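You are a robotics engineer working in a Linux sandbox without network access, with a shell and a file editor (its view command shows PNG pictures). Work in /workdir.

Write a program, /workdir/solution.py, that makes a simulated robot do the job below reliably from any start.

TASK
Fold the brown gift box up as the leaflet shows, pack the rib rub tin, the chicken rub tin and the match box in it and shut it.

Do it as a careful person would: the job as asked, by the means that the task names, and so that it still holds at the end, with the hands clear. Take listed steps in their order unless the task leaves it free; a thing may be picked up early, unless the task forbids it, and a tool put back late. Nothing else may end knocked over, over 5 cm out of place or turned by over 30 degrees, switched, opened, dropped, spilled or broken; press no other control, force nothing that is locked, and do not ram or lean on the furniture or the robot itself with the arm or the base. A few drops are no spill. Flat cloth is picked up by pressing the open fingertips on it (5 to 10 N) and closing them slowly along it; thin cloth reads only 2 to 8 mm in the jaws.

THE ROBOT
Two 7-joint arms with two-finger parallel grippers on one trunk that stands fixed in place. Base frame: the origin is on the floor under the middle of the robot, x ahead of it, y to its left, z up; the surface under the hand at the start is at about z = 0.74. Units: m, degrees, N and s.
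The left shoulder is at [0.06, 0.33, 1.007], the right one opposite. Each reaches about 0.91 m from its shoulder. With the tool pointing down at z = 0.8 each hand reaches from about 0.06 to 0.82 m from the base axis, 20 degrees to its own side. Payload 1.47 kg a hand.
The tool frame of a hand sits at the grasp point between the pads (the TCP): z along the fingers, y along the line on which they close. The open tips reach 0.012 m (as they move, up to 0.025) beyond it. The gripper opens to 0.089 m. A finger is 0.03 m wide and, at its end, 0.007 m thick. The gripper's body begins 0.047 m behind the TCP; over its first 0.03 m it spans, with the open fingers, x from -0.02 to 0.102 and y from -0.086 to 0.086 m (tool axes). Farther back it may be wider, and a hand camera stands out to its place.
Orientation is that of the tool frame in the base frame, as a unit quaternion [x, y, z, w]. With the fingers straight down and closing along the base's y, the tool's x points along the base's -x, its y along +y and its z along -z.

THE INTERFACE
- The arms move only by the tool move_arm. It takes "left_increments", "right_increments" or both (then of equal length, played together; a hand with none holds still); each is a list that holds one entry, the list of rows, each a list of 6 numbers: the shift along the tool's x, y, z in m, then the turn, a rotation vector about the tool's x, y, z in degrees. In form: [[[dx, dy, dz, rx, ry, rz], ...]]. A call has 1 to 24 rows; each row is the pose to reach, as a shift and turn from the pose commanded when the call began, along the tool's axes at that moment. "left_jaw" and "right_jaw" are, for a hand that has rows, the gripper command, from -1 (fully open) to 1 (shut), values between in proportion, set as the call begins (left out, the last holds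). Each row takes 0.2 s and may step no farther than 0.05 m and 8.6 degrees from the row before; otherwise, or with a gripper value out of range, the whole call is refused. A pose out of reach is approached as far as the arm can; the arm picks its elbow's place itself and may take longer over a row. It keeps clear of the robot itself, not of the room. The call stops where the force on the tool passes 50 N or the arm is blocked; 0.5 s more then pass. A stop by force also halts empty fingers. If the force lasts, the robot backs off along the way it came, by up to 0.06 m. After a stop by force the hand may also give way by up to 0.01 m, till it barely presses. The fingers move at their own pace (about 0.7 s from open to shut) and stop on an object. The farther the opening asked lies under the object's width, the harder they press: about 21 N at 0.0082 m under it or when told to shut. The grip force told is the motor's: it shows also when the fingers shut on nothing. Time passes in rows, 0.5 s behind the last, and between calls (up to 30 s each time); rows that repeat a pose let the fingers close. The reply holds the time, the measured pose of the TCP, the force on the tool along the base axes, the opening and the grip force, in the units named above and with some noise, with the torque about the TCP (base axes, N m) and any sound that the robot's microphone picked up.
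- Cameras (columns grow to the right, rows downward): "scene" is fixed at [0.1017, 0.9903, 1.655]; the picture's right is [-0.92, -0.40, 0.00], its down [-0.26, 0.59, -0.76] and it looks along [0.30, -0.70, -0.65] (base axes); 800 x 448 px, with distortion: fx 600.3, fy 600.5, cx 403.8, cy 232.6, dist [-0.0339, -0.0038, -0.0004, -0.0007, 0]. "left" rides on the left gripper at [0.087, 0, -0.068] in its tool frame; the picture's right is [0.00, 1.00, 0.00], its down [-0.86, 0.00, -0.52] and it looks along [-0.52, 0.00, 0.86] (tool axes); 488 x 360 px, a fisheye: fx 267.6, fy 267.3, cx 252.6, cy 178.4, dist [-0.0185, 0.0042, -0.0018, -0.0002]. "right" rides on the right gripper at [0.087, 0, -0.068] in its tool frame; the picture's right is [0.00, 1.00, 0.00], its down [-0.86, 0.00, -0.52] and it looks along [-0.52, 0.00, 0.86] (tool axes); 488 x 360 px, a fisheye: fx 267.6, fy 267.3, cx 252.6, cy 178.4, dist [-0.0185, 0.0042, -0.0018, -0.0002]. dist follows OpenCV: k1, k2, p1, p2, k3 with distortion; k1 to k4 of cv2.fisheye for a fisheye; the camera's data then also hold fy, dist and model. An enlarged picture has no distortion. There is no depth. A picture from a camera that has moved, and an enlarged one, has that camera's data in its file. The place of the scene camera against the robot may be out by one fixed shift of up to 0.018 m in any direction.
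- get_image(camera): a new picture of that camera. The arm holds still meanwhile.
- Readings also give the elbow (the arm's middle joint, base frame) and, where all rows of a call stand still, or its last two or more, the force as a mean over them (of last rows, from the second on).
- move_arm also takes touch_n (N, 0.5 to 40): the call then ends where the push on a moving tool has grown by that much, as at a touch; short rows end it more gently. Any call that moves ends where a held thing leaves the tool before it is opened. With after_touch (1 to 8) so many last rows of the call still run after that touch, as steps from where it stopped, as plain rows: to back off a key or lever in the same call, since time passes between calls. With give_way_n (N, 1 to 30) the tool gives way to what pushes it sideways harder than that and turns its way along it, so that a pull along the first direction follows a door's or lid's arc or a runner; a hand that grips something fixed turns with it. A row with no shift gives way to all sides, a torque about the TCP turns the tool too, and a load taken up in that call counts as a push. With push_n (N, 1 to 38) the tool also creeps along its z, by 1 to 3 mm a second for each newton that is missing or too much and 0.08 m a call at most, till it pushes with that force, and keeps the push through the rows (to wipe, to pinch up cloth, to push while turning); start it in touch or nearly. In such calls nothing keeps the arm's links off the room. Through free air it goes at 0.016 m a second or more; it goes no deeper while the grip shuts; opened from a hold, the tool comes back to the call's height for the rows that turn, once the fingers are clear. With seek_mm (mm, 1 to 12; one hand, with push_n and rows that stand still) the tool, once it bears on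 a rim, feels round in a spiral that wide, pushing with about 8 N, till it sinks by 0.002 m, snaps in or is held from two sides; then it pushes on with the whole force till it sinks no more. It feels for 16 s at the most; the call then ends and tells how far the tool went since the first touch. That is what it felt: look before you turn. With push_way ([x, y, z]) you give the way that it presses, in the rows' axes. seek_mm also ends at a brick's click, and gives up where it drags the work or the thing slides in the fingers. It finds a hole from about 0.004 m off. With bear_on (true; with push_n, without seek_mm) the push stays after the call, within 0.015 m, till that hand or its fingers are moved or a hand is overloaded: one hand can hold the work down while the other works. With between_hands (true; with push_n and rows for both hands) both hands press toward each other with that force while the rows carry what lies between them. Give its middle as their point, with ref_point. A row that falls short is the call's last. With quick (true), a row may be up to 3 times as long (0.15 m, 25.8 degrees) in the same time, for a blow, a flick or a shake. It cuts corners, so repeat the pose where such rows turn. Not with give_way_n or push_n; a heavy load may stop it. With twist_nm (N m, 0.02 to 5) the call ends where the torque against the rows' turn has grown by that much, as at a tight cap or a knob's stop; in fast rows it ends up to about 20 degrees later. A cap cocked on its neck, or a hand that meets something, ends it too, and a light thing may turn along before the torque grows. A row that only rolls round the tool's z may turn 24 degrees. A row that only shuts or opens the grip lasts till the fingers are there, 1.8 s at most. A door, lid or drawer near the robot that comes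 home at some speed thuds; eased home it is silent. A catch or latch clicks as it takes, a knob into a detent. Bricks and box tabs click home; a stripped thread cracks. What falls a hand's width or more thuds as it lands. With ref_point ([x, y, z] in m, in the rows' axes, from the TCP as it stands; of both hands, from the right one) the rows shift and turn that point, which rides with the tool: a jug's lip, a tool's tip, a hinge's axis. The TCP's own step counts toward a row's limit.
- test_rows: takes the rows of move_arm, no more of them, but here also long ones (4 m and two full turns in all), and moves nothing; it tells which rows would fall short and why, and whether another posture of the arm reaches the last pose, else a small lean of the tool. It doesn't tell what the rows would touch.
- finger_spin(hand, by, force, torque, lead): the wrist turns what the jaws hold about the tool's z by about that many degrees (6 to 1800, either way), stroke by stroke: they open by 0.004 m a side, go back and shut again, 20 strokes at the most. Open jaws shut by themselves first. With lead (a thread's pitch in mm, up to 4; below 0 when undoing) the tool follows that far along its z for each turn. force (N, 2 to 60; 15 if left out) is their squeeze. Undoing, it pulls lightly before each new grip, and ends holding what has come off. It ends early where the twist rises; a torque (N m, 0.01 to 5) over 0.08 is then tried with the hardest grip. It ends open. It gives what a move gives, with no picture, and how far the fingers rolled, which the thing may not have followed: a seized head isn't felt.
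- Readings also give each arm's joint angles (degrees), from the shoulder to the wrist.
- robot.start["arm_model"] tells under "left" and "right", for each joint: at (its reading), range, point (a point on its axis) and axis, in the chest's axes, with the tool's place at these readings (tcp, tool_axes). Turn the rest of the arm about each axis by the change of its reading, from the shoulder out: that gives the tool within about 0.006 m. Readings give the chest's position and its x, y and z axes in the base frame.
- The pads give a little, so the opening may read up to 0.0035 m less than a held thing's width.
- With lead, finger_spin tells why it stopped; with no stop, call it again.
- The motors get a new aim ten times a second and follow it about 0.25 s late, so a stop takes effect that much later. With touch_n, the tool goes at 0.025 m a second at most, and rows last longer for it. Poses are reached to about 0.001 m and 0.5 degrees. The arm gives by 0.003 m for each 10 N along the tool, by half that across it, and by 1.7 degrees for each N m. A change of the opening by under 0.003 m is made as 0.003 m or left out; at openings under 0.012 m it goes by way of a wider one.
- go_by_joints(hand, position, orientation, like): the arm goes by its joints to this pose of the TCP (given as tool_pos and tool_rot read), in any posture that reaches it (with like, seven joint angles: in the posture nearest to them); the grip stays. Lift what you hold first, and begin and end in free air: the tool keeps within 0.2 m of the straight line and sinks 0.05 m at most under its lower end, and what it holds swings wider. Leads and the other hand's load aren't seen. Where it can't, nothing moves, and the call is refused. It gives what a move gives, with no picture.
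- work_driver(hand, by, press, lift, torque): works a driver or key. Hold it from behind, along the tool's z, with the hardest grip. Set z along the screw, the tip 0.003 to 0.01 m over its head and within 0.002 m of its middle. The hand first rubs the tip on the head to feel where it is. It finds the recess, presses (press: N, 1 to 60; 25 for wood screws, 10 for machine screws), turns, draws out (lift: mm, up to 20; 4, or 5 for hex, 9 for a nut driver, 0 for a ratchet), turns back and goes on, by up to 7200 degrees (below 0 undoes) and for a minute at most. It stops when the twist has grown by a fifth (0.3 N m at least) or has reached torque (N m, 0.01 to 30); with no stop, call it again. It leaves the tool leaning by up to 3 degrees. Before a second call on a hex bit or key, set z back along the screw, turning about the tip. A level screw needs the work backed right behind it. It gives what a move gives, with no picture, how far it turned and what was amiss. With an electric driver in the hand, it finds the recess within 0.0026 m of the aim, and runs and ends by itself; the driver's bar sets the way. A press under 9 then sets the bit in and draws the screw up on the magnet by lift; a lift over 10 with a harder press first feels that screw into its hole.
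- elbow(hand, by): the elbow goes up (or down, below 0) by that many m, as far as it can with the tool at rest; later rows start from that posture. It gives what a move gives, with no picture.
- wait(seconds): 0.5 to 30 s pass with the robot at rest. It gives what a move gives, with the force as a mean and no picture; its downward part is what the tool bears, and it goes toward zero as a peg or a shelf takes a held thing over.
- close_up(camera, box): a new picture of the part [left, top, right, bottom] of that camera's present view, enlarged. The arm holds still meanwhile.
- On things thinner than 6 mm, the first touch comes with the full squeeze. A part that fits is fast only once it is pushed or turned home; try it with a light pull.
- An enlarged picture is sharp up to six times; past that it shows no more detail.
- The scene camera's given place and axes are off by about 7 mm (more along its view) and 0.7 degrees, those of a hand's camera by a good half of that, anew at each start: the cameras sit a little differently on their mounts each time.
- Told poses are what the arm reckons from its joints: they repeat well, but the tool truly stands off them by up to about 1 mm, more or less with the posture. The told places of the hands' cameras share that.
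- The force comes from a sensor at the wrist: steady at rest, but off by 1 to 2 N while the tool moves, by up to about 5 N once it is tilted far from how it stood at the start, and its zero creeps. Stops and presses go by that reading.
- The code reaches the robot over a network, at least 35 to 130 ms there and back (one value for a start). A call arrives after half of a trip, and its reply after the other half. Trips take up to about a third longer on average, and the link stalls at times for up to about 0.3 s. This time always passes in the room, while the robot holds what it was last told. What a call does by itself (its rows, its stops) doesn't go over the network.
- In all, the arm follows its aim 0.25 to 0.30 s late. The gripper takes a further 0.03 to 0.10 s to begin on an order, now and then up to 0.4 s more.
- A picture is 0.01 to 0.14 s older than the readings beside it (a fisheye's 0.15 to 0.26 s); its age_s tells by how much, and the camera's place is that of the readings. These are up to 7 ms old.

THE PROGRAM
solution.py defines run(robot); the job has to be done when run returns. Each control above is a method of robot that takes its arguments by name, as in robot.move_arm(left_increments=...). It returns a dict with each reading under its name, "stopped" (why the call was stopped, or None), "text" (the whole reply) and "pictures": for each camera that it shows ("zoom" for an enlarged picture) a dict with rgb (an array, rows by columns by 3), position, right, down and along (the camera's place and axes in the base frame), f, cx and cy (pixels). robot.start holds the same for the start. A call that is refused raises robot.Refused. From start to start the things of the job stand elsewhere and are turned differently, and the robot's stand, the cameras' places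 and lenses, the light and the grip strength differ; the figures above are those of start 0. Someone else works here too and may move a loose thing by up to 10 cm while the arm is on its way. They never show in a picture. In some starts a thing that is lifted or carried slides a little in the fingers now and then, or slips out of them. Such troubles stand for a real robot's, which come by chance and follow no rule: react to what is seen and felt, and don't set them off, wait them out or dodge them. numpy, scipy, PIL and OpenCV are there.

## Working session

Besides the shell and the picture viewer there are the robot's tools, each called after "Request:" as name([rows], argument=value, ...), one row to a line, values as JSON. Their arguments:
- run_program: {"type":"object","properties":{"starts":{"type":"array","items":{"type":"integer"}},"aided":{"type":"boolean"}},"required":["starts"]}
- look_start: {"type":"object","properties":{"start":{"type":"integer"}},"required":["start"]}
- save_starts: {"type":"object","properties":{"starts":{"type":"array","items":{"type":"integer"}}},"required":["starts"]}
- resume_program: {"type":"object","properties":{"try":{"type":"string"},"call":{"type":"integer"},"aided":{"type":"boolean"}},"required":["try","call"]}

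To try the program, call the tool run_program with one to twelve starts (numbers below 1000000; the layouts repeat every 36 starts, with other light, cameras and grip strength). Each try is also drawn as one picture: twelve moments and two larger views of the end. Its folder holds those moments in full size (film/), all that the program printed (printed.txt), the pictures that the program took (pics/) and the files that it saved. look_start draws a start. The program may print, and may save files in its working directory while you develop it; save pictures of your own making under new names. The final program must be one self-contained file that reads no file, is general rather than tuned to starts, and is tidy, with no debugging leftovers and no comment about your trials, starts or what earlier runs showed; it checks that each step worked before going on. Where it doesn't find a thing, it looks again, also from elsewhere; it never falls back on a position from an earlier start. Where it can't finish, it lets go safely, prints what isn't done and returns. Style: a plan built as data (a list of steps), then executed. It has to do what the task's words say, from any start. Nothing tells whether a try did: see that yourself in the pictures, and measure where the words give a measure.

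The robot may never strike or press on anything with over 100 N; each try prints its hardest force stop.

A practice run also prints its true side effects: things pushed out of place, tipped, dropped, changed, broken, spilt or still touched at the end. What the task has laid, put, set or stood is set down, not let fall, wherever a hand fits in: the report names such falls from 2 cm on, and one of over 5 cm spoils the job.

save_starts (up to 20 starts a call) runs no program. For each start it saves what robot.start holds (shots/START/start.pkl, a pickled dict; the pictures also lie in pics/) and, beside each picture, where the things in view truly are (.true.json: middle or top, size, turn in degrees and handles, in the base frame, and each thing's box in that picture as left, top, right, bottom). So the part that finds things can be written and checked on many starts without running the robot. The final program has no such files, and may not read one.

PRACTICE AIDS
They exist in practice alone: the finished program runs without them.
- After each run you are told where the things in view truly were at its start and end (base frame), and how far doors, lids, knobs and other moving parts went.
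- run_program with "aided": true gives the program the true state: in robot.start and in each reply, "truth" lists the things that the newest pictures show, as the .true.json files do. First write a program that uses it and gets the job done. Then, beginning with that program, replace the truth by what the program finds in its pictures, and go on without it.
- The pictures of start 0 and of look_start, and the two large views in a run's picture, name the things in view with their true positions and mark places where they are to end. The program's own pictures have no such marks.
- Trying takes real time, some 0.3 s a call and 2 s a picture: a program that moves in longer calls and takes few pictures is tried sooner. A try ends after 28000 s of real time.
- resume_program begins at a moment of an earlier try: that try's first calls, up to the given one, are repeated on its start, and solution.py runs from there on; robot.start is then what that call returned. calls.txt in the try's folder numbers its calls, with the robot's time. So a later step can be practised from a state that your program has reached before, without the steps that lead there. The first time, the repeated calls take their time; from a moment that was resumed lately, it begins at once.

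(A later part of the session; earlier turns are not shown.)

```bash
cd /workdir; cat src/p2_model.py src/p3_see.py
```

```text
# ---------------------------------------------------------------- the things

class Plate:
    """A flat part: its outline, sampled densely, its thickness and the crease that it hangs on."""

    def __init__(self, outline, thickness, parent=None, crease=(0, 0), axis=(1, 0)):
        self.outline = np.array(outline, float) / 1000
        self.thickness = thickness / 1000
        self.parent = parent
        self.crease = np.array([*crease, thickness / 2]) / 1000
        self.axis = np.array([*axis, 0.0])
        points, tangents = [], []
        for a, b in zip(self.outline, np.roll(self.outline, -1, axis=0)):
            count = int(np.linalg.norm(b - a) / 0.007) + 1
            points += [[*(a + (b - a) * (i + 0.5) / count), 0] for i in range(count)]
            tangents += [[*unit(b - a), 0]] * count
        self.points, self.tangents = np.array(points), np.array(tangents)


CARD = 2.8


def gift_box():
    """The blank lying flat: x to the right, y toward the lid, z up, the origin under the floor."""
    def both(half):
        return half + [(-x, y) for x, y in reversed(half)]

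    plates = {
        'floor': Plate(both([(108.2, -66.5), (108.2, 66.5)]), CARD),
        'front': Plate(both([(4, -129.5), (8, -132.5), (11, -139.5), (104.8, -139.5), (104.8, -66.5)]),
                       CARD, 'floor', (0, -66.5), (-1, 0)),
        'back': Plate(both([(104.8, 66.5), (104.8, 139.7)]), CARD, 'floor', (0, 66.5)),
        'lid': Plate(both([(97, 139.7), (97, 269)]), CARD, 'back', (0, 139.7)),
        'flap': Plate(both([(92, 269), (92, 315), (89.3, 325.5), (82, 332.8), (72, 335.5)]), CARD, 'lid', (0, 269)),
    }
    ear = [(104.8, 68.5), (166.8, 68.5), (166.8, 121), (142, 134.3), (104.8, 137.2)]
    sides = {
        'front ear': ('front', [(x, -y) for x, y in ear]),
        'back ear': ('back', ear),
        'outer': ('floor', [(108.2, -67.3), (181.3, -67.3), (181.3, 67.3), (108.2, 67.3)]),
        'top': ('{} outer', [(181.3, -63.7), (188.1, -63.7), (188.1, 63.7), (181.3, 63.7)]),
        'inner': ('{} top', [(188.1, -63.3), (259.2, -60.8), (259.2, -48), (260.7, -46), (260.7, -24), (259.2, -22),
                             (259.2, 22), (260.7, 24), (260.7, 46), (259.2, 48), (259.2, 60.8), (188.1, 63.3)]),
        'wing': ('lid', [(97, 141), (106, 142.5), (119, 148.7), (131, 158), (143, 171), (158, 193),
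                         (160.4, 200), (160.4, 238.7), (97, 262.8)]),
    }
    for (side, k), (name, (parent, outline)) in product(SIDE.items(), sides.items()):
        plates[f'{side} {name}'] = Plate([(k * x, y) for x, y in outline], CARD, parent.format(side),
                                         (k * outline[0][0], 0), (0, -k))
    return plates


class Thing:
    """Plates joined by creases: where the first one lies and how far each crease is bent."""

    def __init__(self, plates, c, R, angles=()):
        self.plates, self.c, self.R, self.angles = plates, np.array(c, float), R, dict(angles)
        self.frames = {}

    @property
    def yaw(self):
        return bearing(self.R)

    def angle(self, name):
        return self.angles.get(name, 0)

    def bent(self, angles=(), **more):
        return Thing(self.plates, self.c, self.R, {**self.angles, **dict(angles), **more})

    def moved(self, by):
        return Thing(self.plates, self.c + by, self.R, self.angles)

    def laid(self, place, yaw):
        """The same thing, level on the table."""
        return Thing(self.plates, [place[0], place[1], TABLE], rot(UP, yaw), self.angles)

    def carried(self, start, end):
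        """The same thing after a ride with a tool from one pose to another."""
        turn = end.R @ start.R.T
        return Thing(self.plates, end.p + turn @ (self.c - start.p), turn @ self.R, self.angles)

    def swung(self, point, axis, angle):
        turn, pivot = rot(self.V(*axis), angle), self.P(*point)
        return Thing(self.plates, pivot + turn @ (self.c - pivot), turn @ self.R, self.angles)

    def grounded(self):
        return self.moved(UP * (TABLE - self.rim()[0][:, 2].min()))

    def frame(self, name):
        if name is None:
            return self.R, self.c
        if name not in self.frames:
            plate = self.plates[name]
            R, c = self.frame(plate.parent)
            turn = rot(plate.axis, self.angle(name))
            self.frames[name] = R @ turn, c + R @ (plate.crease - turn @ plate.crease)
        return self.frames[name]

    def P(self, x, y, z=CARD / 2, on=None):
        """A point of a plate, given in millimetres as on the flat blank, in the room."""
        R, c = self.frame(on)
        return c + R @ np.array([x, y, z]) / 1000

    def V(self, x, y, z, on=None):
        """A direction that rides on a plate, in the room."""
        return self.frame(on)[0] @ np.array([x, y, z], float)

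    def local(self, point):
        return self.R.T @ (point - self.c) * 1000

    def rim(self):
        """Points round all plates on their lower and upper faces, and the outline's direction there."""
        parts = []
        for name, plate in self.plates.items():
            R, c = self.frame(name)
            lower = plate.points @ R.T + c
            parts.append([lower, lower + R[:, 2] * plate.thickness, plate.tangents @ R.T])
        return np.concatenate(parts, axis=1)

    def rings(self, rim):
        """Splits values that belong to the rim's points by plate."""
        return np.split(rim, np.cumsum([len(plate.points) for plate in self.plates.values()])[:-1])

    def pinch(self, on, x, y, inward, camera):
        """The pose that holds a plate by its faces, with the fingertips at (x, y)."""
        return tip(self.P(x, y, on=on), pointing(self.V(*inward, 0, on), self.V(*camera, 0, on)), 0.003)


def block(length, width, height):
    corners = [(length * i / 2, width * j / 2) for i, j in ((-1, -1), (1, -1), (1, 1), (-1, 1))]
    return Thing({'body': Plate(corners, height, axis=(0, 1))}, [0, 0, TABLE], np.eye(3))


BLANK = Thing(gift_box(), [0, 0, TABLE], np.eye(3))
Item = namedtuple('Item', 'colour length width height')
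ITEMS = {
    'rib rub tin': Item('red', 94, 54, 16),
    'chicken rub tin': Item('yellow', 94, 54, 16),
    'match box': Item('blue', 110, 46, 16),
}


# ---------------------------------------------------------------- seeing

# Colours as logarithms of red and of blue over green, counted from the table's colour.
TONES = {'table': (0, 0), 'card': (0.53, -0.25), 'red': (1.0, -0.05), 'yellow': (0.5, -0.68),
         'blue': (0.02, 0.41), 'grey': (0.38, -0.03), 'green': (0.15, -0.6)}
CELL = 0.004
GRID = np.stack(np.meshgrid(np.arange(0, 1.2, CELL), np.arange(-0.8, 0.8, CELL), [TABLE], indexing='ij'), -1)[:, :, 0]


class Fit(namedtuple('Fit', 'thing found wrong doubt')):
    """A thing fitted to pictures: how many points of its outline were found, how many lie on bare table."""

    @property
    def score(self):
        return self.found - 3 * self.wrong

    def sound(self, least):
        return self.found >= least and self.wrong < 0.2 * self.found


def sample(image, pixels, how=cv2.INTER_LINEAR):
    return cv2.remap(image, pixels.astype(np.float32), None, how)


def cell_of(points):
    """Points of the room as (column, row) of the table map."""
    return np.round((points - GRID[0, 0])[..., 1::-1] / CELL).astype(np.int32)


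def footprint(thing, margin=0.0):
    """The cells of the table map that a thing covers, grown by a margin."""
    cells = np.zeros(GRID.shape[:2], np.uint8)
    for ring in thing.rings(cell_of(thing.rim()[0])):
        cv2.fillPoly(cells, [ring], 1)
    return clearance(cells) <= margin


def clearance(cells):
    """For each cell of the table map, how far the nearest of the given cells is."""
    return cv2.distanceTransform((cells == 0).astype(np.uint8), cv2.DIST_L2, 5) * CELL


class View:
    """A picture from a hand's fisheye camera."""

    def __init__(self, hand, picture, mount):
        self.hand, self.picture, self.mount = hand, picture, mount
        self.rgb = cv2.GaussianBlur(picture['rgb'].astype(np.float32), (0, 0), 0.6)
        logs = np.log(self.rgb + 4)
        tone = logs[..., ::2] - logs[..., 1:2]
        teal = (np.abs(tone - (-0.38, 0.03)) < 0.18).all(-1) & (self.rgb[..., 1] > 50)
        tone -= np.median(tone[teal], axis=0) if teal.sum() > 2000 else (-0.38, 0.03)
        offs = {name: np.linalg.norm(tone - centre, axis=-1) for name, centre in TONES.items()}
        nearest = np.minimum.reduce(list(offs.values()))
        lit = self.rgb.max(-1) > 30
        self.masks = {name: ((off == nearest) & (off < 0.3) & lit).astype(np.uint8) for name, off in offs.items()}
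        self.masks['other'] = 1 - self.masks['table']

    def camera(self):
        """The camera's place and axes, corrected for how it sits on its mount."""
        axes = np.column_stack([self.picture[axis] for axis in ('right', 'down', 'along')])
        return self.picture['position'] + axes @ self.mount[:3], axes @ cv2.Rodrigues(self.mount[3:])[0]

    def project(self, points):
        eye, axes = self.camera()
        ray = (points - eye) @ axes
        radius = np.hypot(ray[..., 0], ray[..., 1]) + 1e-12
        angle = np.minimum(np.arctan2(radius, ray[..., 2]), 1.6)
        angle = angle * np.polyval([*self.picture['dist'][::-1], 1], angle ** 2)
        focus = np.array([self.picture['f'], self.picture['fy']])
        return ray[..., :2] * (angle / radius)[..., None] * focus + (self.picture['cx'], self.picture['cy'])

    def shows(self, pixels):
        return ((pixels > 4) & (pixels < np.array(self.rgb.shape[1::-1]) - 5)).all(-1)

    def cover(self, thing):
        """The pixels that a thing would cover."""
        cover = np.zeros(self.rgb.shape[:2], np.uint8)
        for face in self.project(thing.rim()[:2]):
            for ring in thing.rings(np.round(face * 16).astype(np.int32)):
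                cv2.fillPoly(cover, [ring], 1, shift=4)
        return cover

    def outline(self, thing):
        """Where a thing's outline would lie: which points of its rim, on which face, facing which way."""
        lower, upper, tangents = thing.rim()
        faces, cover = np.array([self.project(lower), self.project(upper)]), self.cover(thing)
        along = self.project(lower + tangents * 1e-3) - faces[0]
        normals = along[:, ::-1] * (1, -1) / (np.linalg.norm(along, axis=1, keepdims=True) + 1e-9)
        index, normals = np.tile(np.arange(len(lower)), 2), np.vstack([normals, -normals])
        face = (((faces[1] - faces[0])[index] * normals).sum(1) > 0).astype(int)
        pixels = faces[face, index]
        probes = pixels[:, None] + normals[:, None] * np.array([-3, 2.5, 4])[:, None]
        keep = (sample(cover, probes, cv2.INTER_NEAREST) == (1, 0, 0)).all(1) & self.shows(pixels)
        return face[keep], index[keep], pixels[keep], normals[keep]

    def bare(self, thing):
        """For the points of a thing's outline, whether the table shows inside."""
        _, _, pixels, normals = self.outline(thing)
        column, row = np.round(pixels - 3 * normals).astype(int).T
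        return self.masks['table'][row, column] > 0

    def borders(self, pixels, normals, reach, inner):
        """How far along each normal the nearest change from `inner` to table lies (nan for none)."""
        if not len(pixels):
            return np.zeros(0)
        run = np.arange(-reach - 3, reach + 3.1, 0.5)
        line = pixels[:, None] + normals[:, None] * run[:, None]
        rgb = sample(self.rgb, line)
        inside, middle, outside = rgb[:, :-12], rgb[:, 6:-6], rgb[:, 12:]
        level = ((middle - (inside + outside) / 2) * (inside - outside)).sum(-1)
        fits = (sample(self.masks[inner], line[:, :-12], cv2.INTER_NEAREST)
                & sample(self.masks['table'], line[:, 12:], cv2.INTER_NEAREST)
                & self.shows(line[:, 6:-6]) & (np.linalg.norm(inside - outside, axis=-1) > 20))
        crossing = (fits[:, :-1] & fits[:, 1:]).astype(bool) & (level[:, :-1] >= 0) & (level[:, 1:] < 0)
        at = run[6:-7] + 0.5 * level[:, :-1] / np.maximum(level[:, :-1] - level[:, 1:], 1e-6)
        at = np.where(crossing, at, np.inf)
        nearest = at[np.arange(len(at)), np.abs(at).argmin(1)]
        return np.where(np.isfinite(nearest), nearest, np.nan)


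def fit(views, guess, inner, bends=(), slack=(0.02, 10), reaches=(24, 16, 10, 6, 4, 3, 3), calibrate=False):
    """Moves and bends a thing until its outline lies on the borders with the table in the views.

    `slack` says how far it may have shifted and turned, `bends` how far each crease may be off.
    With `calibrate` the cameras' places on their mounts are adjusted too.
    """
    bends = dict(bends)
    mounts = list({view.hand: view.mount for view in views}.values()) if calibrate else []
    spread = np.array([slack[0], slack[0], slack[1], 0.5, *bends.values(), *([0.004] * 3 + [0.008] * 3) * len(mounts)])

    def state(x):
        x = x * spread
        for mount, values in zip(mounts, x[4 + len(bends):].reshape(-1, 6)):
            mount[:] = values
        angles = {name: guess.angle(name) + by for name, by in zip(bends, x[4:])}
        return Thing(guess.plates, guess.c + [x[0], x[1], 0], rot(UP, x[2]) @ guess.R, {**guess.angles, **angles})

    def across(x, outlines):
        rim = state(x).rim()
        return np.concatenate([(view.project(rim[face, index]) * normals).sum(1) + x[3] * spread[3]
                               for view, (face, index, _, normals) in zip(views, outlines)])

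    x = np.zeros(len(spread))
    for reach in reaches:
        thing = state(x)
        outlines = [view.outline(thing) for view in views]
        errors = np.concatenate([view.borders(*outline[2:], reach, inner) for view, outline in zip(views, outlines)])
        seen = np.isfinite(errors)
        errors, now = errors[seen] - x[3] * spread[3], across(x, outlines)
        slopes = np.column_stack([(across(x + step, outlines) - now)[seen] for step in np.eye(len(x)) * 0.01]) / 0.01
        change = np.zeros(len(x))
        for _ in range(4):
            weights = (1 + ((errors - slopes @ change) / (reach / 3)) ** 2) ** -2 / max(1, reach / 4) ** 2
            normal = slopes.T @ (slopes * weights[:, None]) + np.eye(len(x))
            change = np.linalg.solve(normal, slopes.T @ (errors * weights) - x)
        x = x + change
    thing = state(x)
    found = int((np.abs(errors - slopes @ change) < 1.5).sum())
    wrong = sum(view.bare(thing).sum() for view in views)
    doubt = np.sqrt(np.diag(np.linalg.inv(normal))) * spread
    return Fit(thing, found, int(wrong), dict(zip(['x', 'y', 'yaw', 'blur', *bends], doubt)))


def table_map(views, colour, height=0.0):
    """For each cell of the table, in what share of the views that see it plainly it has this colour."""
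    votes, voters = np.zeros(GRID.shape[:2]), np.zeros(GRID.shape[:2])
    for view in views:
        pixels = view.project(GRID + UP * height)
        plain = sum(mask for name, mask in view.masks.items() if name not in ('grey', 'other'))
        nearness = np.linalg.norm(GRID - view.camera()[0], axis=-1) ** -3
        votes += sample(view.masks[colour], pixels, cv2.INTER_NEAREST) * nearness
        voters += sample(plain, pixels, cv2.INTER_NEAREST) * nearness
    return votes / np.maximum(voters, 1e-6)


def find_edge(views):
    """The x of the table's near edge."""
    table = cv2.medianBlur((table_map(views, 'table') > 0.5).astype(np.uint8), 5)[:, np.abs(GRID[0, :, 1]) < 0.55]
    require(table.any(0).mean() > 0.3, 'the table is not in view')
    edge = np.percentile(table.argmax(0)[table.any(0)], 30) * CELL
    found = []
    for view in views:
        if view.camera()[0][0] > edge + 0.05:
            line = np.array([(edge, y, TABLE) for y in np.arange(-0.4, 0.4, 0.005)])
            pixels = view.project(line)
            inward = (view.project(line + (0.001, 0, 0)) - pixels) / 0.001
            scale = np.linalg.norm(inward, axis=1)
            found += list(edge + view.borders(pixels, inward / scale[:, None], 8, 'other') / scale)
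    require(np.isfinite(found).sum() > 20, "the table's edge is not in view")
    return float(np.nanmedian(found))


def find_blank(views, edge):
    """Searches the whole table for the flat blank."""
    score = (table_map(views, 'card') - table_map(views, 'table')) * (GRID[..., 0] > edge)
    score = cv2.resize(score.astype(np.float32), None, fx=0.5, fy=0.5, interpolation=cv2.INTER_AREA)
    middle = GRID[GRID.shape[0] // 2, GRID.shape[1] // 2]
    best = []
    for yaw in range(0, 360, 5):
        flat = BLANK.laid(middle, yaw)
        pattern = (2.0 * footprint(flat) - footprint(flat, 0.03))[::2, ::2]
        match = cv2.filter2D(score, -1, pattern.astype(np.float32), borderType=cv2.BORDER_CONSTANT)
        row, column = np.unravel_index(match.argmax(), match.shape)
        best.append((match.max(), yaw, GRID[2 * row, 2 * column]))
    _, yaw, place = max(best, key=lambda entry: entry[0])
    return BLANK.laid(place, yaw)


def best_of(fits):
    return max(fits, key=lambda result: result.score, default=None)


def find_box(views, guess, ways, edge):
    """Finds the box near where it is thought to be, or else farther off; gives None if it is not in view.

    `ways` are other ways in which it may be folded.
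    """
    def settle(start):
        bends = [name for name in ('front', 'back', 'lid', 'flap') if start.angle(name if name == 'front' else 'back')]
        return fit(views, start, 'card', dict.fromkeys(bends, 4))

    def settle_any(start):
        return best_of(settle(start.bent(way)) for way in ({}, *ways))

    best = settle_any(guess)
    if not best.sound(60):
        if guess.angle('back'):
            starts = [guess.moved((x, y, 0)) for x, y in product(np.arange(-0.1, 0.11, 0.05), repeat=2)]
        else:
            starts = [find_blank(views, edge).bent(guess.angles)]
        rough = best_of(fit(views, start, 'card', slack=(0.03, 15), reaches=(24, 20, 12, 8, 4)) for start in starts)
        best = settle_any(rough.thing)
    return best.thing if best.sound(60) else None


def left_behind(views, before, after, edge):
    """Whether card rather than table shows where the box was before a fold and is not after it."""
    table = block(470, 1100, 1).laid((edge + 0.245, 0), 0)
    card = bare = 0
    for view in views:
        freed = view.cover(before) & view.cover(table) & ~cv2.dilate(view.cover(after), np.ones((3, 3)))
        card, bare = card + (view.masks['card'] & freed).sum(), bare + (view.masks['table'] & freed).sum()
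    return card > bare + 10


def patches(cells):
    """The rectangles round the patches of a map: middle as (row, column), area, and turn of the long side."""
    cells = cv2.morphologyEx(cells.astype(np.uint8), cv2.MORPH_CLOSE, np.ones((5, 5)))
    for contour in cv2.findContours(cells, cv2.RETR_EXTERNAL, cv2.CHAIN_APPROX_NONE)[0]:
        (column, row), (across, along), angle = cv2.minAreaRect(contour)
        yield np.array([row, column]), cv2.contourArea(cv2.convexHull(contour)), 90 * (across > along) - angle


def fit_item(views, guess):
    return fit(views, guess, 'other', slack=(0.01, 10), reaches=(12, 8, 5, 3, 3))


def find_item(views, name, region):
    """Looks for an item within a region of the table map; gives None if it is not there."""
    item = ITEMS[name]
    size = item.length * item.width * 1e-6 / CELL ** 2
    cells = (table_map(views, item.colour, item.height / 1000) > 0.4) & region
    best = best_of(fit_item(views, block(*item[1:]).laid(GRID[0, 0, :2] + middle * CELL, yaw + turn))
                   for middle, area, yaw in patches(cells) if 0.3 < area / size < 2 for turn in (0, 90))
    return best.thing if best and best.sound(15) else None


def find_packed(views, name, box):
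    """The place on the box's floor where an item's colour shows; None if it is not in the box."""
    item = ITEMS[name]
    floor = np.stack(np.meshgrid(np.arange(-104, 105, 2), np.arange(-66, 67, 2), [CARD + item.height],
                                 indexing='ij'), -1)[:, :, 0]
    seen = []
    for view in views:
        cells = sample(view.masks[item.colour], view.project(box.c + floor @ box.R.T / 1000), cv2.INTER_NEAREST)
        seen += patches(cv2.morphologyEx(cells, cv2.MORPH_OPEN, np.ones((3, 3))))
    middle, area, _ = max(seen, key=lambda patch: patch[1], default=(None, 0, None))
    return floor[0, 0, :2] + 2 * middle if 4 * area > 0.4 * item.length * item.width else None
```

```bash
cd /workdir; ls; ls dev; cat dev/build.py; cat dev/rep.py; cat dev/plan.py
```

```text
dev
pics
runs
shots
solution.py
src
start0
arm.py
build.py
clear.py
d1.py
d2.py
dbg.py
dry.py
dry2.py
e1.py
e10.py
e11.py
e12.py
e13.py
e14.py
e2.py
e3.py
e4.py
e5.py
e6.py
e7.py
e8.py
e9.py
f.sh
geo.py
inbox.py
j1.py
j2.py
j3.py
lib0.py
lib1.py
lib2.py
model.py
mont.py
off1.py
off2.py
ov.py
plan.py
rect.py
rep.py
s1.py
s2.py
t1.py
t2.py
tops.py
"""build.py [final] [stop=N] [from=RUN:STEP] [extra=file]"""
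import sys,json,glob
A=dict(a.split('=') if '=' in a else (a,1) for a in sys.argv[1:])
src=''.join(open(f).read() for f in sorted(glob.glob('/workdir/src/p*.py')))
if 'final' not in A:
    d=open('/workdir/dev/dbg.py').read()
    if 'stop' in A: d=d.replace('STOP = 99',f"STOP = {A['stop']}")
    if 'from' in A:
        run,step=A['from'].split(':'); run=sorted(glob.glob(f'/workdir/runs/{run}*'))[-1]
        S=[e for e in map(json.loads,open(run+'/log.jsonl')) if e['kind']=='step' and e['step']==int(step)][0]
        d=d.replace('RESUME = None','RESUME = '+repr(S)); print(run,'call',S['n'],S['what'])
    src+=d
    if 'extra' in A: src+=open(A['extra']).read()
compile(src,'solution.py','exec'); open('/workdir/solution.py','w').write(src); print(len(src.split('\n')),'lines')
"""rep.py RUN [first last] [-v]: a try's log in short."""
import sys,json,glob,numpy as np
from scipy.spatial.transform import Rotation as Rot
def load(run):
    run=(glob.glob(f'/workdir/runs/{run}') or sorted(glob.glob(f'/workdir/runs/{run}*')))[-1]; return run,[json.loads(l) for l in open(run+'/log.jsonl')]
short=lambda n:''.join(w[0] for w in n.split())
def tr(e): return {t['name'].replace('brown gift box ',''):t for t in e.get('truth') or []}
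def angles(T): return {short(n):round(t['now']) for n,t in T.items() if 'now' in t}
def tyaw(T):
    for a,c in (('left outer wall','right outer wall'),):
        if a in T and c in T: d=np.array(T[c]['pivot'])-T[a]['pivot']; return np.degrees(np.arctan2(d[1],d[0]))
    return T['brown gift box']['yaw']
yaw=lambda b:np.degrees(np.arctan2(b['R'][1][0],b['R'][0][0])); wrap=lambda a,p=360:(a+p/2)%p-p/2
I=lambda v:np.round(v).astype(int).tolist()
if __name__=='__main__':
    run,L=load(sys.argv[1]); nums=[int(a) for a in sys.argv[2:] if a.isdigit()]; a,b=(nums+[0,99][len(nums):]); v='-v' in sys.argv
    lastn=-1; T={}; step=0; shown={}; print(run)
    for e in L:
        if e['kind']=='step':
            step=e['step']
            if a<=step<=b: print(f"## {step} {e['what']} t={e['t']:.0f} n={e['n']}")
        if e['kind']=='call': now=tr(e); T.update(now)
        if not a<=step<b: continue
        if e['kind']=='refused': print('  REFUSED',e['at'],e['why'][:150])
        if e['kind']=='look' and (e['n']!=lastn or e['fits']>1):
            lastn=e['n']
            t=T.get('brown gift box'); B=e['box']; A=angles(T); ch={k:x for k,x in A.items() if abs(x-shown.get(k,0))>2}; shown.update(ch)
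            print(f"  #{e['n']} look {e['found']}/{e['wrong']}"+(f" x{e['fits']}" if e['fits']>1 else ''),*(['at',I(np.array(B['c'][:2])*1000),round(yaw(B))] if B else ['NONE']),*(['err',I((np.array(B['c'][:2])-t['centre'][:2])*1000),f"{wrap(yaw(B)-tyaw(T)):.1f}",
                  ' '.join(f"{k[:2]}{B['a'][k]-T[n]['now']:+.0f}" for k,n in (('front','front wall'),('back','back wall'),('lid','lid'),('flap','tuck flap')) if k in B['a'] and n in T and abs(B['a'][k]-T[n]['now'])>2.5)] if B and t else []),'|',' '.join(f'{k}={x}' for k,x in ch.items()))
        if e['kind']=='packed' and e['at'] is not None:
            t,bb=T[e['name']],T['brown gift box']; y=np.radians(tyaw(T)); d=(np.array(t['centre'])-bb['centre'])*1000
            print(f"  #{e['n']} {short(e['name'])} packed",I(e['at']),'true',I([np.cos(y)*d[0]+np.sin(y)*d[1],-np.sin(y)*d[0]+np.cos(y)*d[1],d[2],wrap(t['yaw']-tyaw(T)-90,180)]))
        if e['kind']=='inhand':
            c=np.array(e['item']['c']); t=min([T[n] for n in ('match box','rib rub tin','chicken rub tin') if n in T],key=lambda t:np.linalg.norm(t['centre']-c))
            print(f"  #{e['n']} in hand {e['found']}/{e['wrong']} moved",I((c-e['guess']['c'])*1000),'err',I((c+[0,0,0.008]-t['centre'])*1000),'tilt',t['tilt'])
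        if e['kind']=='item':
            t=T.get(e['name']); B=e['item']; print(f"  #{e['n']} {short(e['name'])}",max(e['fits'],default=None),*(['at',I(np.array(B['c'][:2])*1000)] if B else ['NONE']),*(['err',I((np.array(B['c'][:2])-t['centre'][:2])*1000),f"{wrap(yaw(B)-t['yaw'],180):.0f}"] if B and t else []))
        if e['kind']=='call' and e['call'] in('move_arm','go_by_joints'):
            r=e['r']; out=[]; odd=r['stopped'] and not e['at'][0].startswith('set_down') or e['heard'] and 'heard' in e['heard'][-1]
            for h in ('left','right'):
                p=np.array(e['aim'][h][:3]); R=Rot.from_quat(e['aim'][h][3:]); k=e['args']
                if h+'_increments' in k: row=np.array(k[h+'_increments']); p,R=p+R.apply(row[:3]),R*Rot.from_rotvec(row[3:],degrees=True)
                elif k.get('hand')==h: p,R=np.array(k['position']),Rot.from_quat(k['orientation'])
                else: continue
                err=(np.array(r[h+'_tool_pos'])-p)*1000; ang=np.degrees((R.inv()*Rot.from_quat(r[h+'_tool_rot'])).magnitude()); F=np.array(r[h+'_contact_force']); q=np.array(r[h+'_joint angles'])
                bad=('push_n' not in k and (np.linalg.norm(err)>(9 if 'touch_n' in k else 6) or np.linalg.norm(F)>12)) or ang>2.5 or np.abs(q[[0,2,4,6]]).max()>172
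                odd=odd or bad; out.append(f"{h[0]} e={I(err)} {ang:.1f} F={I(F)} o={r[h+'_opening']*1000:.1f}"+(f' q={I(q)}' if bad else ''))
            if v or odd:
                A=angles(now); ch={k:x for k,x in A.items() if abs(x-shown.get(k,0))>2}; shown.update(ch); t=now.get('brown gift box')
                print(f"  #{e['n']} {r['time']:.0f}s {e['at'][0]}",' '.join(out),(r['stopped'] or '')[11:70],*[h for h in e['heard'] if 'heard' in h],'|',*([I(np.array(t['centre'])*1000),t['yaw']] if t and v else []),' '.join(f'{k}={x}' for k,x in ch.items()))
"""Checks the planner of the strokes on all layouts, with errors."""
import sys,json,glob,pickle,time
for f in ('p1_base','p2_model','p3_see','p4_arms','p5_job'): exec(open(f'/workdir/src/{f}.py').read())
rng=np.random.default_rng(0)
def layout(s):
    T={}
    for f in glob.glob(f'/workdir/shots/{s}/pics/*.true.json'):
        d=json.load(open(f)); d=d.values() if isinstance(d,dict) else d
        for t in d:
            for u in (t if isinstance(t,list) else [t]):
                if isinstance(u,dict) and 'name' in u: T[u['name']]=u
    return T
def edge_of(s):
    p=pickle.load(open(f'/workdir/shots/{s}/start.pkl','rb'))['pictures']['scene']; A=np.column_stack([p[a] for a in ('right','down','along')])
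    r=(GRID-p['position'])@A; u=r[...,:2]/r[...,2:]; q=(u**2).sum(-1,keepdims=True); u=u*(1+p['dist'][0]*q)*p['f']+(p['cx'],p['cy'])
    L=np.log(sample(p['rgb'].astype(np.float32),u)+4); t=L[...,::2]-L[...,1:2]; m=(np.abs(t-(-0.38,0.03))<0.2).all(-1)
    m=cv2.medianBlur(m.astype(np.uint8),5)[:,np.abs(GRID[0,:,1])<0.5]; return max(0.22,round(np.percentile(m.argmax(0)[m.any(0)],30)*CELL,2))
def job_of(s):
    T=layout(s); j=Job.__new__(Job); j.edge=edge_of(s); b=T['brown gift box']; j.box=BLANK.laid(b['centre'],b['yaw'])
    j.items={n:block(*ITEMS[n][1:]).laid(T[n]['centre'],T[n]['yaw']) for n in ITEMS if n in T}; return j
def play(j,noise):
    box=j.box; out=[]
    for i in range(25):
        try: st=j.next_stroke(box)
        except Failed: return out+['NOROOM']*30
        if not st: return out
        a=st.stations[-1]; turn=wrap(a.yaw-box.yaw); d=a.P(0,55,0)-box.P(0,55,0)
        out.append((f'{nearer_hand(st.spots)[0].upper()}{turn:.0f}' if st.force==3 else f'd{np.linalg.norm(d)*1000:.0f}'+('' if j.leeway(st.spots,(0.3,0.3))>0 else f'!{j.leeway(st.spots,(0.3,0.3))*1000:.0f}')))
        if noise: turn=turn*rng.uniform(.8,1.2)+(st.force!=3)*rng.normal()*np.linalg.norm(d)*25; d=d*rng.uniform(.8,1.2)+rng.normal(size=3)*(1,1,0)*0.08*np.linalg.norm(d)
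        box=box.swung((0,55,0),UP,turn).moved(d)
    return out+['FAIL']
if __name__=='__main__':
    for s in range(36):
        j=job_of(s); t=time.time(); need=j.room_needed(); t=time.time()-t; N=[len(play(j,1)) for _ in range(5)]; mv=[]
        for n in j.items:
            if (footprint(j.items[n])&need).any():
                try: sp=j.free_spot(n,need); mv.append(f'{n[0]}{np.linalg.norm(sp-j.items[n].c)*1000:.0f}'); j.items[n]=j.items[n].laid(sp,j.items[n].yaw)
                except Failed: mv.append(n[0]+'NONE')
        print(s,j.edge,j.box.P(0,55)[:2].round(2),round(j.box.yaw),' '.join(play(j,0)),'|',round(np.mean(N),1),max(N),'|',*mv,f'{t:.2f}s')
```

```bash
cd /workdir; sed -n 308,320p src/p5_job.py; python3 dev/rep.py 043_start18 1 2 -v | cut -c1-220; cat runs/043_start18/printed.txt
```

```text
    def stroke(self, spots, force):
        arms, hand = self.arms, nearer_hand(spots)
        first = tip(spots[0], rot((0, -1, 0), outward_lean(spots)) @ down(-SIDE[hand] * 90))
        arms.move({hand: [first.shifted(UP * 0.06)]}, {hand: 0}, free=True)
        arms.move({hand: [first.shifted(UP * 0.007)]}, step=0.02)
        arms.press(hand, [arms.aim[hand]] * 8, force)
        require(abs(arms.pose(hand).p[2] - first.p[2] - 0.002) < 0.007, 'the finger did not come down where it should')
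        arms.move({hand: [arms.aim[hand].shifted(spot - spots[0]) for spot in spots[1:]]}, step=0.008)
        arms.move({hand: [arms.aim[hand].shifted(UP * 0.04)]}, step=0.014, free=True)
        arms.move({hand: [self.watch_post(hand)]})

    def bring_to_edge(self):
/workdir/runs/043_start18
## 1 bring the blank to the table's edge t=14 n=18
  #19 20s reach_for:1201 l e=[0, 0, 0] 0.2 F=[0, 0, 0] o=88.8  | [654, -82, 741] 56.0 
  #21 mb [40, 0] at [561, 278] err [-1, 0] -0
  #22 22s take:1215 l e=[0, 0, 0] 0.3 F=[0, 0, 0] o=72.1  | [654, -82, 741] 56.0 
  #23 24s take:1216 l e=[0, 0, 0] 0.3 F=[0, 0, 0] o=72.1  | [654, -82, 741] 56.0 
  #24 26s take:1217 l e=[0, 0, 0] 0.2 F=[0, 0, 0] o=45.1  | [654, -82, 741] 56.0 
  #25 27s set_aside:1265 l e=[0, 0, 0] 0.1 F=[0, 0, 0] o=45.1  | [654, -82, 741] 56.0 
  #26 29s set_down:1225 l e=[1, -1, 5] 0.1 F=[0, 0, 0] o=45.1 row 4 (left hand): the force on the tool changed by as much | [654, -82, 741] 56.0 
  #27 30s set_down:1228 l e=[-1, 1, 0] 0.0 F=[0, 0, 0] o=51.3  | [654, -82, 741] 56.0 
  #28 31s set_down:1229 l e=[-1, -1, -1] 0.1 F=[0, 0, 0] o=51.3  | [654, -82, 741] 56.0 
  #29 32s set_aside:1268 l e=[-1, 0, -1] 0.2 F=[0, 0, 0] o=51.3  | [654, -82, 741] 56.0 
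  #30 36s stand_by:789 l e=[0, 0, 0] 0.2 F=[0, 0, 0] o=51.3  | [654, -82, 741] 56.0 
  #31 37s stand_by:789 r e=[-1, 0, 0] 0.3 F=[0, 0, 0] o=88.8  | [654, -82, 741] 56.0 
  #34 look 530/0 at [655, -82] 56 err [1, 0] -0.0  | 
  #35 41s stroke:998 r e=[0, 0, 0] 0.3 F=[0, 0, 0] o=0.0  | [654, -82, 741] 56.0 
  #36 42s stroke:999 r e=[0, 0, 1] 0.3 F=[0, 0, 0] o=0.0  | [654, -82, 741] 56.0 
  #37 44s stroke:1000 r e=[0, 0, -5] 0.1 F=[-2, 0, 3] o=0.0  | [654, -82, 741] 56.0 
  #38 50s stroke:1002 r e=[1, -1, 1] 0.1 F=[2, 0, 5] o=0.0  | [584, -41, 742] 37.0 
  #39 51s stroke:1002 r e=[1, -1, 1] 0.1 F=[2, -1, 5] o=0.0  | [582, -39, 742] 36.0 
  #40 52s stroke:1003 r e=[-1, 0, -1] 0.2 F=[0, 0, 0] o=0.0  | [581, -38, 742] 36.0 
  #41 54s stroke:1004 r e=[0, 0, -1] 0.4 F=[0, 0, 0] o=0.0  | [581, -38, 742] 36.0 
  #44 look 470/0 at [582, -38] 36 err [1, 0] -0.2  | 
  #45 60s reach_for:1201 l e=[0, 0, 0] 0.1 F=[0, 0, 0] o=51.3  | [581, -38, 742] 36.0 
  #47 mb [41, 0] at [532, 439] err [0, 0] -1
  #48 62s take:1215 l e=[0, 0, 0] 0.2 F=[0, 0, 0] o=72.1  | [581, -38, 742] 36.0 
  #49 64s take:1216 l e=[0, 0, 0] 0.3 F=[0, 0, 0] o=72.1  | [581, -38, 742] 36.0 
  #50 65s take:1217 l e=[0, 0, 0] 0.2 F=[0, 0, 0] o=45.1  | [581, -38, 742] 36.0 
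  #51 66s set_aside:1265 l e=[0, 0, 0] 0.1 F=[0, 0, 0] o=45.1  | [581, -38, 742] 36.0 
  #52 68s set_down:1225 l e=[0, 1, 6] 0.1 F=[0, 0, 1] o=45.1 row 4 (left hand): the force on the tool changed by as much | [581, -38, 742] 36.0 
  #53 69s set_down:1228 l e=[0, 0, 0] 0.2 F=[0, 0, 0] o=51.3  | [581, -38, 742] 36.0 
  #54 70s set_down:1229 l e=[-1, 0, -1] 0.3 F=[0, 0, 0] o=51.3  | [581, -38, 742] 36.0 
  #55 71s set_aside:1268 l e=[-1, 0, -1] 0.3 F=[0, 0, 0] o=51.3  | [581, -38, 742] 36.0 
  #56 75s stand_by:789 l e=[0, 0, 0] 0.2 F=[0, 0, 0] o=51.3  | [581, -38, 742] 36.0 
  #59 look 472/0 at [582, -38] 36 err [1, 0] -0.2  | 
  #60 78s stroke:998 r e=[1, 1, 0] 0.2 F=[0, 0, 0] o=0.0  | [581, -38, 742] 36.0 
  #61 80s stroke:999 r e=[2, 0, 0] 0.3 F=[0, 0, 0] o=0.0  | [581, -38, 742] 36.0 
  #62 82s stroke:1000 r e=[2, 1, -7] 0.3 F=[-2, 0, 4] o=0.0  | [581, -38, 742] 36.0 
  #63 87s stroke:1002 r e=[2, 0, 1] 0.6 F=[3, -3, 7] o=0.0  | [537, 17, 742] 18.0 
  #64 89s stroke:1002 r e=[3, 0, 1] 0.4 F=[3, -4, 8] o=0.0  | [533, 29, 742] 16.0 
  #65 90s stroke:1003 r e=[1, 0, -2] 0.3 F=[0, 0, 0] o=0.0  | [533, 29, 742] 16.0 
  #66 92s stroke:1004 r e=[0, 1, 1] 0.1 F=[0, 1, 0] o=0.0  | [533, 29, 742] 16.0 
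  #69 look 337/0 at [534, 30] 15 err [1, 1] -0.1  | 
  #70 97s stroke:998 l e=[1, 0, 0] 0.2 F=[0, 0, 0] o=0.0  | [533, 29, 742] 16.0 
  #71 99s stroke:999 l e=[0, 0, 1] 0.2 F=[0, 0, 0] o=0.0  | [533, 29, 742] 16.0 
  #72 101s stroke:1000 l e=[1, 0, -5] 0.2 F=[-2, 1, 3] o=0.0  | [533, 29, 742] 16.0 
  #73 104s stroke:1002 l e=[1, 1, 3] 0.3 F=[-1, 3, 7] o=0.0  | [532, -4, 742] 5.0 
  #74 105s stroke:1003 l e=[0, 0, -2] 0.2 F=[0, 0, 0] o=0.0  | [531, -4, 742] 5.0 
  #75 108s stroke:1004 l e=[0, 1, 1] 0.3 F=[-1, 0, 0] o=0.0  | [531, -4, 742] 5.0 
  #78 look 384/0 at [533, -3] 5 err [2, 1] 0.1  | 
  #79 112s stroke:998 l e=[1, 1, 1] 0.2 F=[0, 0, 0] o=0.0  | [531, -4, 742] 5.0 
  #80 113s stroke:999 l e=[0, 1, 1] 0.2 F=[0, 0, 0] o=0.0  | [531, -4, 742] 5.0 
  #81 115s stroke:1000 l e=[1, 1, -7] 0.3 F=[-2, 0, 6] o=0.0  | [531, -4, 742] 5.0 
  #82 120s stroke:1002 l e=[0, 1, 1] 0.2 F=[-4, 0, 6] o=0.0  | [568, -11, 741] -20.0 
  #83 121s stroke:1002 l e=[0, 1, 1] 0.2 F=[-4, 0, 6] o=0.0  | [571, -12, 741] -22.0 
  #84 122s stroke:1003 l e=[1, 1, -1] 0.3 F=[0, 0, 0] o=0.0  | [571, -12, 742] -22.0 
  #85 125s stroke:1004 l e=[0, 0, 0] 0.3 F=[0, 0, 0] o=0.0  | [571, -12, 742] -22.0 
  #88 look 507/0 at [573, -12] -22 err [2, 0] 0.0  | 
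  #89 129s stroke:998 r e=[1, 0, 1] 0.4 F=[0, 0, 0] o=0.0  | [571, -12, 742] -22.0 
  #90 131s stroke:999 r e=[0, 1, 0] 0.1 F=[0, 0, 0] o=0.0  | [571, -12, 742] -22.0 
  #91 133s stroke:1000 r e=[1, 1, -6] 0.1 F=[-2, 0, 3] o=0.0  | [571, -12, 742] -22.0 
  #92 138s stroke:1002 r e=[2, -1, 1] 0.5 F=[2, -2, 5] o=0.0  | [477, 56, 741] -46.0 
  #93 143s stroke:1002 r e=[2, -2, 1] 0.4 F=[3, -3, 8] o=0.0  | [427, 137, 742] -67.0 
  #94 144s stroke:1003 r e=[0, 1, -2] 0.1 F=[0, 0, 0] o=0.0  | [427, 138, 742] -68.0 
  #95 147s stroke:1004 r e=[0, -1, 0] 0.2 F=[-1, 0, 0] o=0.0  | [427, 138, 742] -68.0 
  #98 look 306/0 at [428, 139] -68 err [1, 1] -0.3  | 
  #99 152s reach_for:1201 l e=[0, 0, 0] 0.1 F=[0, 0, 0] o=0.0  | [427, 138, 742] -68.0 
  #101 mb [39, 0] at [543, 465] err [0, 1] 0
  #102 155s take:1215 l e=[0, 0, 1] 0.3 F=[0, 0, 0] o=72.4  | [427, 138, 742] -68.0 
  #103 156s take:1216 l e=[0, 0, 0] 0.3 F=[0, 0, 0] o=72.4  | [427, 138, 742] -68.0 
  #104 158s take:1217 l e=[0, 0, 0] 0.3 F=[0, 0, 0] o=45.1  | [427, 138, 742] -68.0 
  #105 159s set_aside:1265 l e=[0, 0, 0] 0.2 F=[0, 0, 0] o=45.1  | [427, 138, 742] -68.0 
  #106 161s set_down:1225 l e=[0, 0, 5] 0.2 F=[0, 0, 0] o=45.1 row 4 (left hand): the force on the tool changed by as much | [427, 138, 742] -68.0 
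  #107 162s set_down:1228 l e=[0, 0, 0] 0.1 F=[0, 0, 0] o=51.3  | [427, 138, 742] -68.0 
  #108 163s set_down:1229 l e=[-1, 0, 0] 0.3 F=[0, 0, 0] o=51.3  | [427, 138, 742] -68.0 
  #109 164s set_aside:1268 l e=[-1, 0, 0] 0.3 F=[0, 0, 0] o=51.3  | [427, 138, 742] -68.0 
  #110 168s stand_by:789 l e=[0, 0, 0] 0.2 F=[0, 0, 0] o=51.3  | [427, 138, 742] -68.0 
  #113 look 308/0 at [428, 139] -68 err [1, 1] -0.3  | 
  #114 172s stroke:998 l e=[0, 0, 0] 0.1 F=[0, 0, 0] o=0.0  | [427, 138, 742] -68.0 
  #115 173s stroke:999 l e=[0, 1, 0] 0.1 F=[0, 0, 0] o=0.0  | [427, 138, 742] -68.0 
  #116 175s stroke:1000 l e=[0, 0, -6] 0.1 F=[-2, 0, 4] o=0.0  | [427, 138, 742] -68.0 
  #117 179s stroke:1002 l e=[0, 1, 3] 0.2 F=[-3, 3, 10] o=0.0  | [459, 110, 742] -85.0 
  #118 181s stroke:1003 l e=[-1, 0, -1] 0.1 F=[0, 0, 0] o=0.0  | [459, 110, 742] -85.0 
  #119 183s stroke:1004 l e=[0, 1, 0] 0.3 F=[0, 0, 0] o=0.0  | [459, 110, 742] -85.0 
  #122 look 397/0 at [460, 110] -85 err [1, 0] -0.2  | 
  #123 186s stroke:998 l e=[0, 1, 0] 0.2 F=[0, 0, 0] o=0.0  | [459, 110, 742] -85.0 
  #124 188s stroke:999 l e=[1, 0, 0] 0.3 F=[0, 0, 0] o=0.0  | [459, 110, 742] -85.0 
  #125 190s stroke:1000 l e=[1, 1, -5] 0.3 F=[-1, 1, 3] o=0.0  | [459, 110, 742] -85.0 
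  #126 192s stroke:1002 l e=[0, 1, 1] 0.1 F=[-2, 2, 5] o=0.0  | [459, 101, 742] -89.0 
  #127 193s stroke:1003 l e=[0, 0, 0] 0.2 F=[0, 0, 0] o=0.0  | [459, 100, 742] -89.0 
  #128 196s stroke:1004 l e=[1, 0, -1] 0.2 F=[0, 0, 0] o=0.0  | [459, 100, 742] -89.0 
  #131 look 426/0 at [461, 101] -90 err [2, 1] -0.2  | 
  #132 200s stroke:998 l e=[1, 1, 0] 0.1 F=[0, 0, 0] o=0.0  | [459, 100, 742] -89.0 
  #133 202s stroke:999 l e=[1, 0, 0] 0.1 F=[0, 0, 0] o=0.0  | [459, 100, 742] -89.0 
  #134 204s stroke:1000 l e=[2, -1, -4] 0.2 F=[-4, 1, 12] o=0.0  | [460, 100, 741] -89.0 
  #135 205s stroke:1002 l e=[-42, 71, 5] 0.3 F=[0, 0, 1] o=0.0 q=[24, 20, 3, 127, -1, 32, 118] row 3 (left hand): the force on the tool passed its limit a | [461, 98, 741] -89.0 
  #136 207s draw_back:856 l e=[-1, 0, -1] 0.1 F=[0, 0, 0] o=0.0  | [461, 98, 741] -89.0 
  #137 208s stand_by:789 l e=[0, 0, 0] 0.3 F=[0, 0, 0] o=0.0  | [461, 98, 741] -89.0 
  #140 look 427/0 at [463, 99] -90 err [2, 1] -0.1  | 
  #141 212s stroke:998 l e=[1, 0, 0] 0.2 F=[0, 0, 0] o=0.0  | [461, 98, 741] -89.0 
  #142 213s stroke:999 l e=[0, 0, 0] 0.2 F=[0, 0, 0] o=0.0  | [461, 98, 741] -89.0 
  #143 215s stroke:1000 l e=[0, -1, -4] 0.3 F=[-4, 2, 12] o=0.0  | [462, 98, 741] -89.0 
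  #144 218s stroke:1002 l e=[-6, 12, 5] 0.3 F=[0, 1, 3] o=0.0 q=[27, 29, 4, 114, -4, 37, 124] row 11 (left hand): the force on the tool passed its limit  | [484, 63, 741] -89.0 
  #145 220s draw_back:856 l e=[0, 2, 0] 0.2 F=[0, 0, 0] o=0.0  | [484, 63, 741] -89.0 
  #146 221s stand_by:789 l e=[0, 0, 0] 0.3 F=[0, 0, 0] o=0.0  | [484, 63, 741] -89.0 
  #149 look 432/0 at [485, 64] -89 err [1, 1] -0.1  | 
## 2 raise the front wall t=222 n=149
Could not bring the blank to the table's edge: the arm was stopped in row 3 (left hand): the force on the tool passed its limit at 50 N (the readings are from after the stop); the commanded pose is now the measured one.
Could not bring the blank to the table's edge: the arm was stopped in row 11 (left hand): the force on the tool passed its limit at 50 N (the readings are from after the stop); the commanded pose is now the measured one.
end 286.1
```

```bash
cd /workdir; python3 dev/rep.py 043_start23 1 3 | cut -c1-220; cat runs/043_start23/printed.txt; cat dev/dbg.py
```

```text
/workdir/runs/043_start23
## 1 bring the blank to the table's edge t=14 n=18
  #21 mb [40, 0] at [414, 338] err [0, 0] 1
  #32 crt [42, 0] at [620, -293] err [1, 1] -0
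  #45 look 608/0 at [551, 5] 137 err [0, 1] 0.2  | 
  #49 66s stroke:1002 l e=[5, -4, 5] 1.0 F=[2, -3, 13] o=0.0 q=[32, 19, 2, 131, -1, 30, 124]  | 
  #54 look 569/0 at [494, 66] 139 err [0, 1] 0.1  | 
  #63 look 524/0 at [459, 37] 151 err [1, 1] 0.4  | 
  #66 mb [46, 0] at [488, 411] err [0, -1] 1
  #78 look 531/0 at [459, 37] 151 err [1, 1] 0.4  | 
  #88 look 551/0 at [460, 110] 171 err [0, 0] 0.2  | 
  #91 mb [40, 0] at [492, 424] err [0, -1] 1
  #95 138s set_aside:1265 l e=[12, 273, 20] 0.2 F=[0, 0, -1] o=45.2 q=[48, 55, 8, 62, -9, 67, -15]  | 
  #96 138s put_back:1234 l e=[-25, -614, -76] 0.0 F=[0, 0, -1] o=45.2 q=[48, 54, 8, 62, -8, 67, -15]  | 
  #99 mb None NONE
  #100 145s look_round:797 l e=[0, 0, 0] 0.1 F=[0, 0, -1] o=88.7 r e=[1, 0, 0] 0.3 F=[0, -1, 0] o=88.7  heard: thud | 
  #117 mb [150, 0] at [488, 418] err [-1, -2] -0
  #122 mb [43, 0] at [489, 419] err [0, -1] -0
  #126 180s set_aside:1265 l e=[8, 226, 19] 0.3 F=[0, 0, -1] o=45.2 q=[55, 73, 2, 28, -3, 82, -14]  | 
  #127 181s put_back:1234 l e=[-25, -657, -72] 0.3 F=[0, 0, -1] o=45.2 q=[55, 73, 2, 27, -3, 82, -14]  | 
  #130 mb None NONE
  #131 188s look_round:797 l e=[1, 0, 0] 0.2 F=[0, 0, -1] o=88.7 r e=[0, 0, 0] 0.2 F=[0, -1, 0] o=88.7  heard: thud | 
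  #148 mb [151, 2] at [486, 404] err [-1, -2] -0
  #153 mb [40, 0] at [487, 405] err [0, -1] -0
  #157 224s set_aside:1265 l e=[7, 224, 21] 0.2 F=[0, 0, -1] o=45.2 q=[56, 77, -2, 20, 2, 86, -15]  | 
  #158 224s put_back:1234 l e=[-24, -644, -72] 0.2 F=[0, 0, -1] o=45.2 q=[56, 76, -2, 22, 2, 85, -15]  | 
Could not bring the blank to the table's edge: the arm was at the end of its reach.
Could not draw the hands back: the arm was at the end of its reach.
Could not bring the blank to the table's edge: the arm was at the end of its reach.
Could not draw the hands back: the arm was at the end of its reach.
Could not bring the blank to the table's edge: the arm was at the end of its reach.
Could not draw the hands back: the arm was at the end of its reach.
GAVE UP at 1


# ---- development harness
import json, sys, time
RESUME = None
STOP = 99
TRUE = {'front': 'front wall', 'back': 'back wall', 'lid': 'lid', 'flap': 'tuck flap'}
for _s in HANDS:
    TRUE.update({f'{_s} front ear': f'{_s} front ear', f'{_s} back ear': f'{_s} back ear', f'{_s} outer': f'{_s} outer wall', f'{_s} top': f'{_s} wall top', f'{_s} inner': f'{_s} inner wall', f'{_s} wing': f'{_s} lid wing'})
def _plain(v):
    if isinstance(v, Thing): return dict(c=v.c.tolist(), R=v.R.tolist(), a={k: float(x) for k, x in v.angles.items()})
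    if isinstance(v, (np.ndarray, np.generic)): return v.tolist()
    if callable(v): return v.__name__
    return str(v)
class Tap:
    def __init__(s, robot):
        s._r = robot; s.start = robot.start; s.Refused = robot.Refused; s.n = RESUME['n'] if RESUME else 0; s.f = open('log.jsonl', 'w'); s.t = robot.start['time']
    def log(s, **d): s.f.write(json.dumps(dict(n=s.n, **d), default=_plain) + '\n'); s.f.flush()
    def __getattr__(s, name):
        def f(**k):
            fr = sys._getframe(); at = []
            while fr:
                if fr.f_code.co_name in vars(Job): at.append(f'{fr.f_code.co_name}:{fr.f_lineno}')
                fr = fr.f_back
            aim = {h: [*s.job.arms.aim[h].p, *Rotation.from_matrix(s.job.arms.aim[h].R).as_quat()] for h in HANDS}
            try: r = getattr(s._r, name)(**k)
            except s.Refused as e: s.log(kind='refused', at=at, call=name, why=str(e)); raise
            s.n += 1; s.t = r.get('time', s.t)
            last = {a: (b[0][-1] if a.endswith('increments') else b) for a, b in k.items()}
            s.log(kind='call', at=at, call=name, args=last, aim=aim, truth=r.get('truth'), heard=[l for l in r['text'].split('\n') if l.startswith(('heard', 'stops so'))], more=[l for l in r['text'].split('\n') if not l.startswith(('heard', 'stops so', 'left_', 'right_', 'time', 'chest', 'stopped'))],
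                  r={a: b for a, b in r.items() if a.startswith(('left_', 'right_', 'time', 'stopped'))})
            return r
        return f
_find_box, _fit, _find_item, _find_packed, _fit_item = find_box, fit, find_item, find_packed, fit_item
def run(robot):
    global find_box, fit, find_item, find_packed, fit_item
    tap = Tap(robot); job = tap.job = Job(tap); arms = job.arms; first = 0; fits = []
    def fit(*a, **k): fits.append(_fit(*a, **k)); return fits[-1]
    def find_box(views, guess, *a, **k):
        fits.clear(); t = time.process_time(); r = _find_box(views, guess, *a, **k)
        tap.log(kind='look', guess=guess, box=r, found=([f for f in fits if f.thing is r] or fits)[-1].found, wrong=([f for f in fits if f.thing is r] or fits)[-1].wrong, fits=len(fits), cpu=time.process_time() - t, mounts=arms.mounts, hands=[v.hand for v in views]); return r
    def find_item(views, name, *a, **k):
        fits.clear(); r = _find_item(views, name, *a, **k); tap.log(kind='item', name=name, item=r, fits=[(f.found, f.wrong) for f in fits]); return r
    def find_packed(views, name, box):
        r = _find_packed(views, name, box); tap.log(kind='packed', name=name, at=r); return r
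    def fit_item(views, guess):
        r = _fit_item(views, guess)
        if guess.c[2] > TABLE + 0.01: tap.log(kind='inhand', guess=guess, item=r.thing, found=r.found, wrong=r.wrong)
        return r
    if RESUME:
        S = RESUME; first = S['step']; mk = lambda plates, d: Thing(plates, d['c'], np.array(d['R']), d['a'])
        job.edge = S['edge']; job.box = mk(BLANK.plates, S['box']); job.items = {n: mk(block(*ITEMS[n][1:]).plates, d) for n, d in S['items'].items()}
        job.held = S['held'] and (S['held'][0] and getattr(Job, S['held'][0]), *S['held'][1:]); arms.holding = S['holding']; arms.unsure = set(S['unsure'])
        arms.aim = {h: Pose(np.array(p), np.array(R)) for h, (p, R) in S['aim'].items()}; arms.mounts = {h: np.array(m) for h, m in S['mounts'].items()}
        for k, v in S.get('more', {}).items(): setattr(job, k, v)
    for i, step in list(enumerate(PLAN))[first:STOP]:
        tap.log(kind='step', step=i, what=step.what, t=tap.t, edge=job.edge, box=job.box, items=job.items, held=job.held, holding=arms.holding, unsure=list(arms.unsure), aim=arms.aim, mounts=arms.mounts,
                more={k: v for k, v in vars(job).items() if k in ('packed',)})
        if not carry_out(job, step): print('GAVE UP at', i); return
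    tap.log(kind='step', step=min(STOP, len(PLAN)), what='end', t=tap.t, edge=job.edge, box=job.box, items=job.items, held=job.held, holding=arms.holding, unsure=list(arms.unsure), aim=arms.aim, mounts=arms.mounts)
    print('end', tap.t)
```

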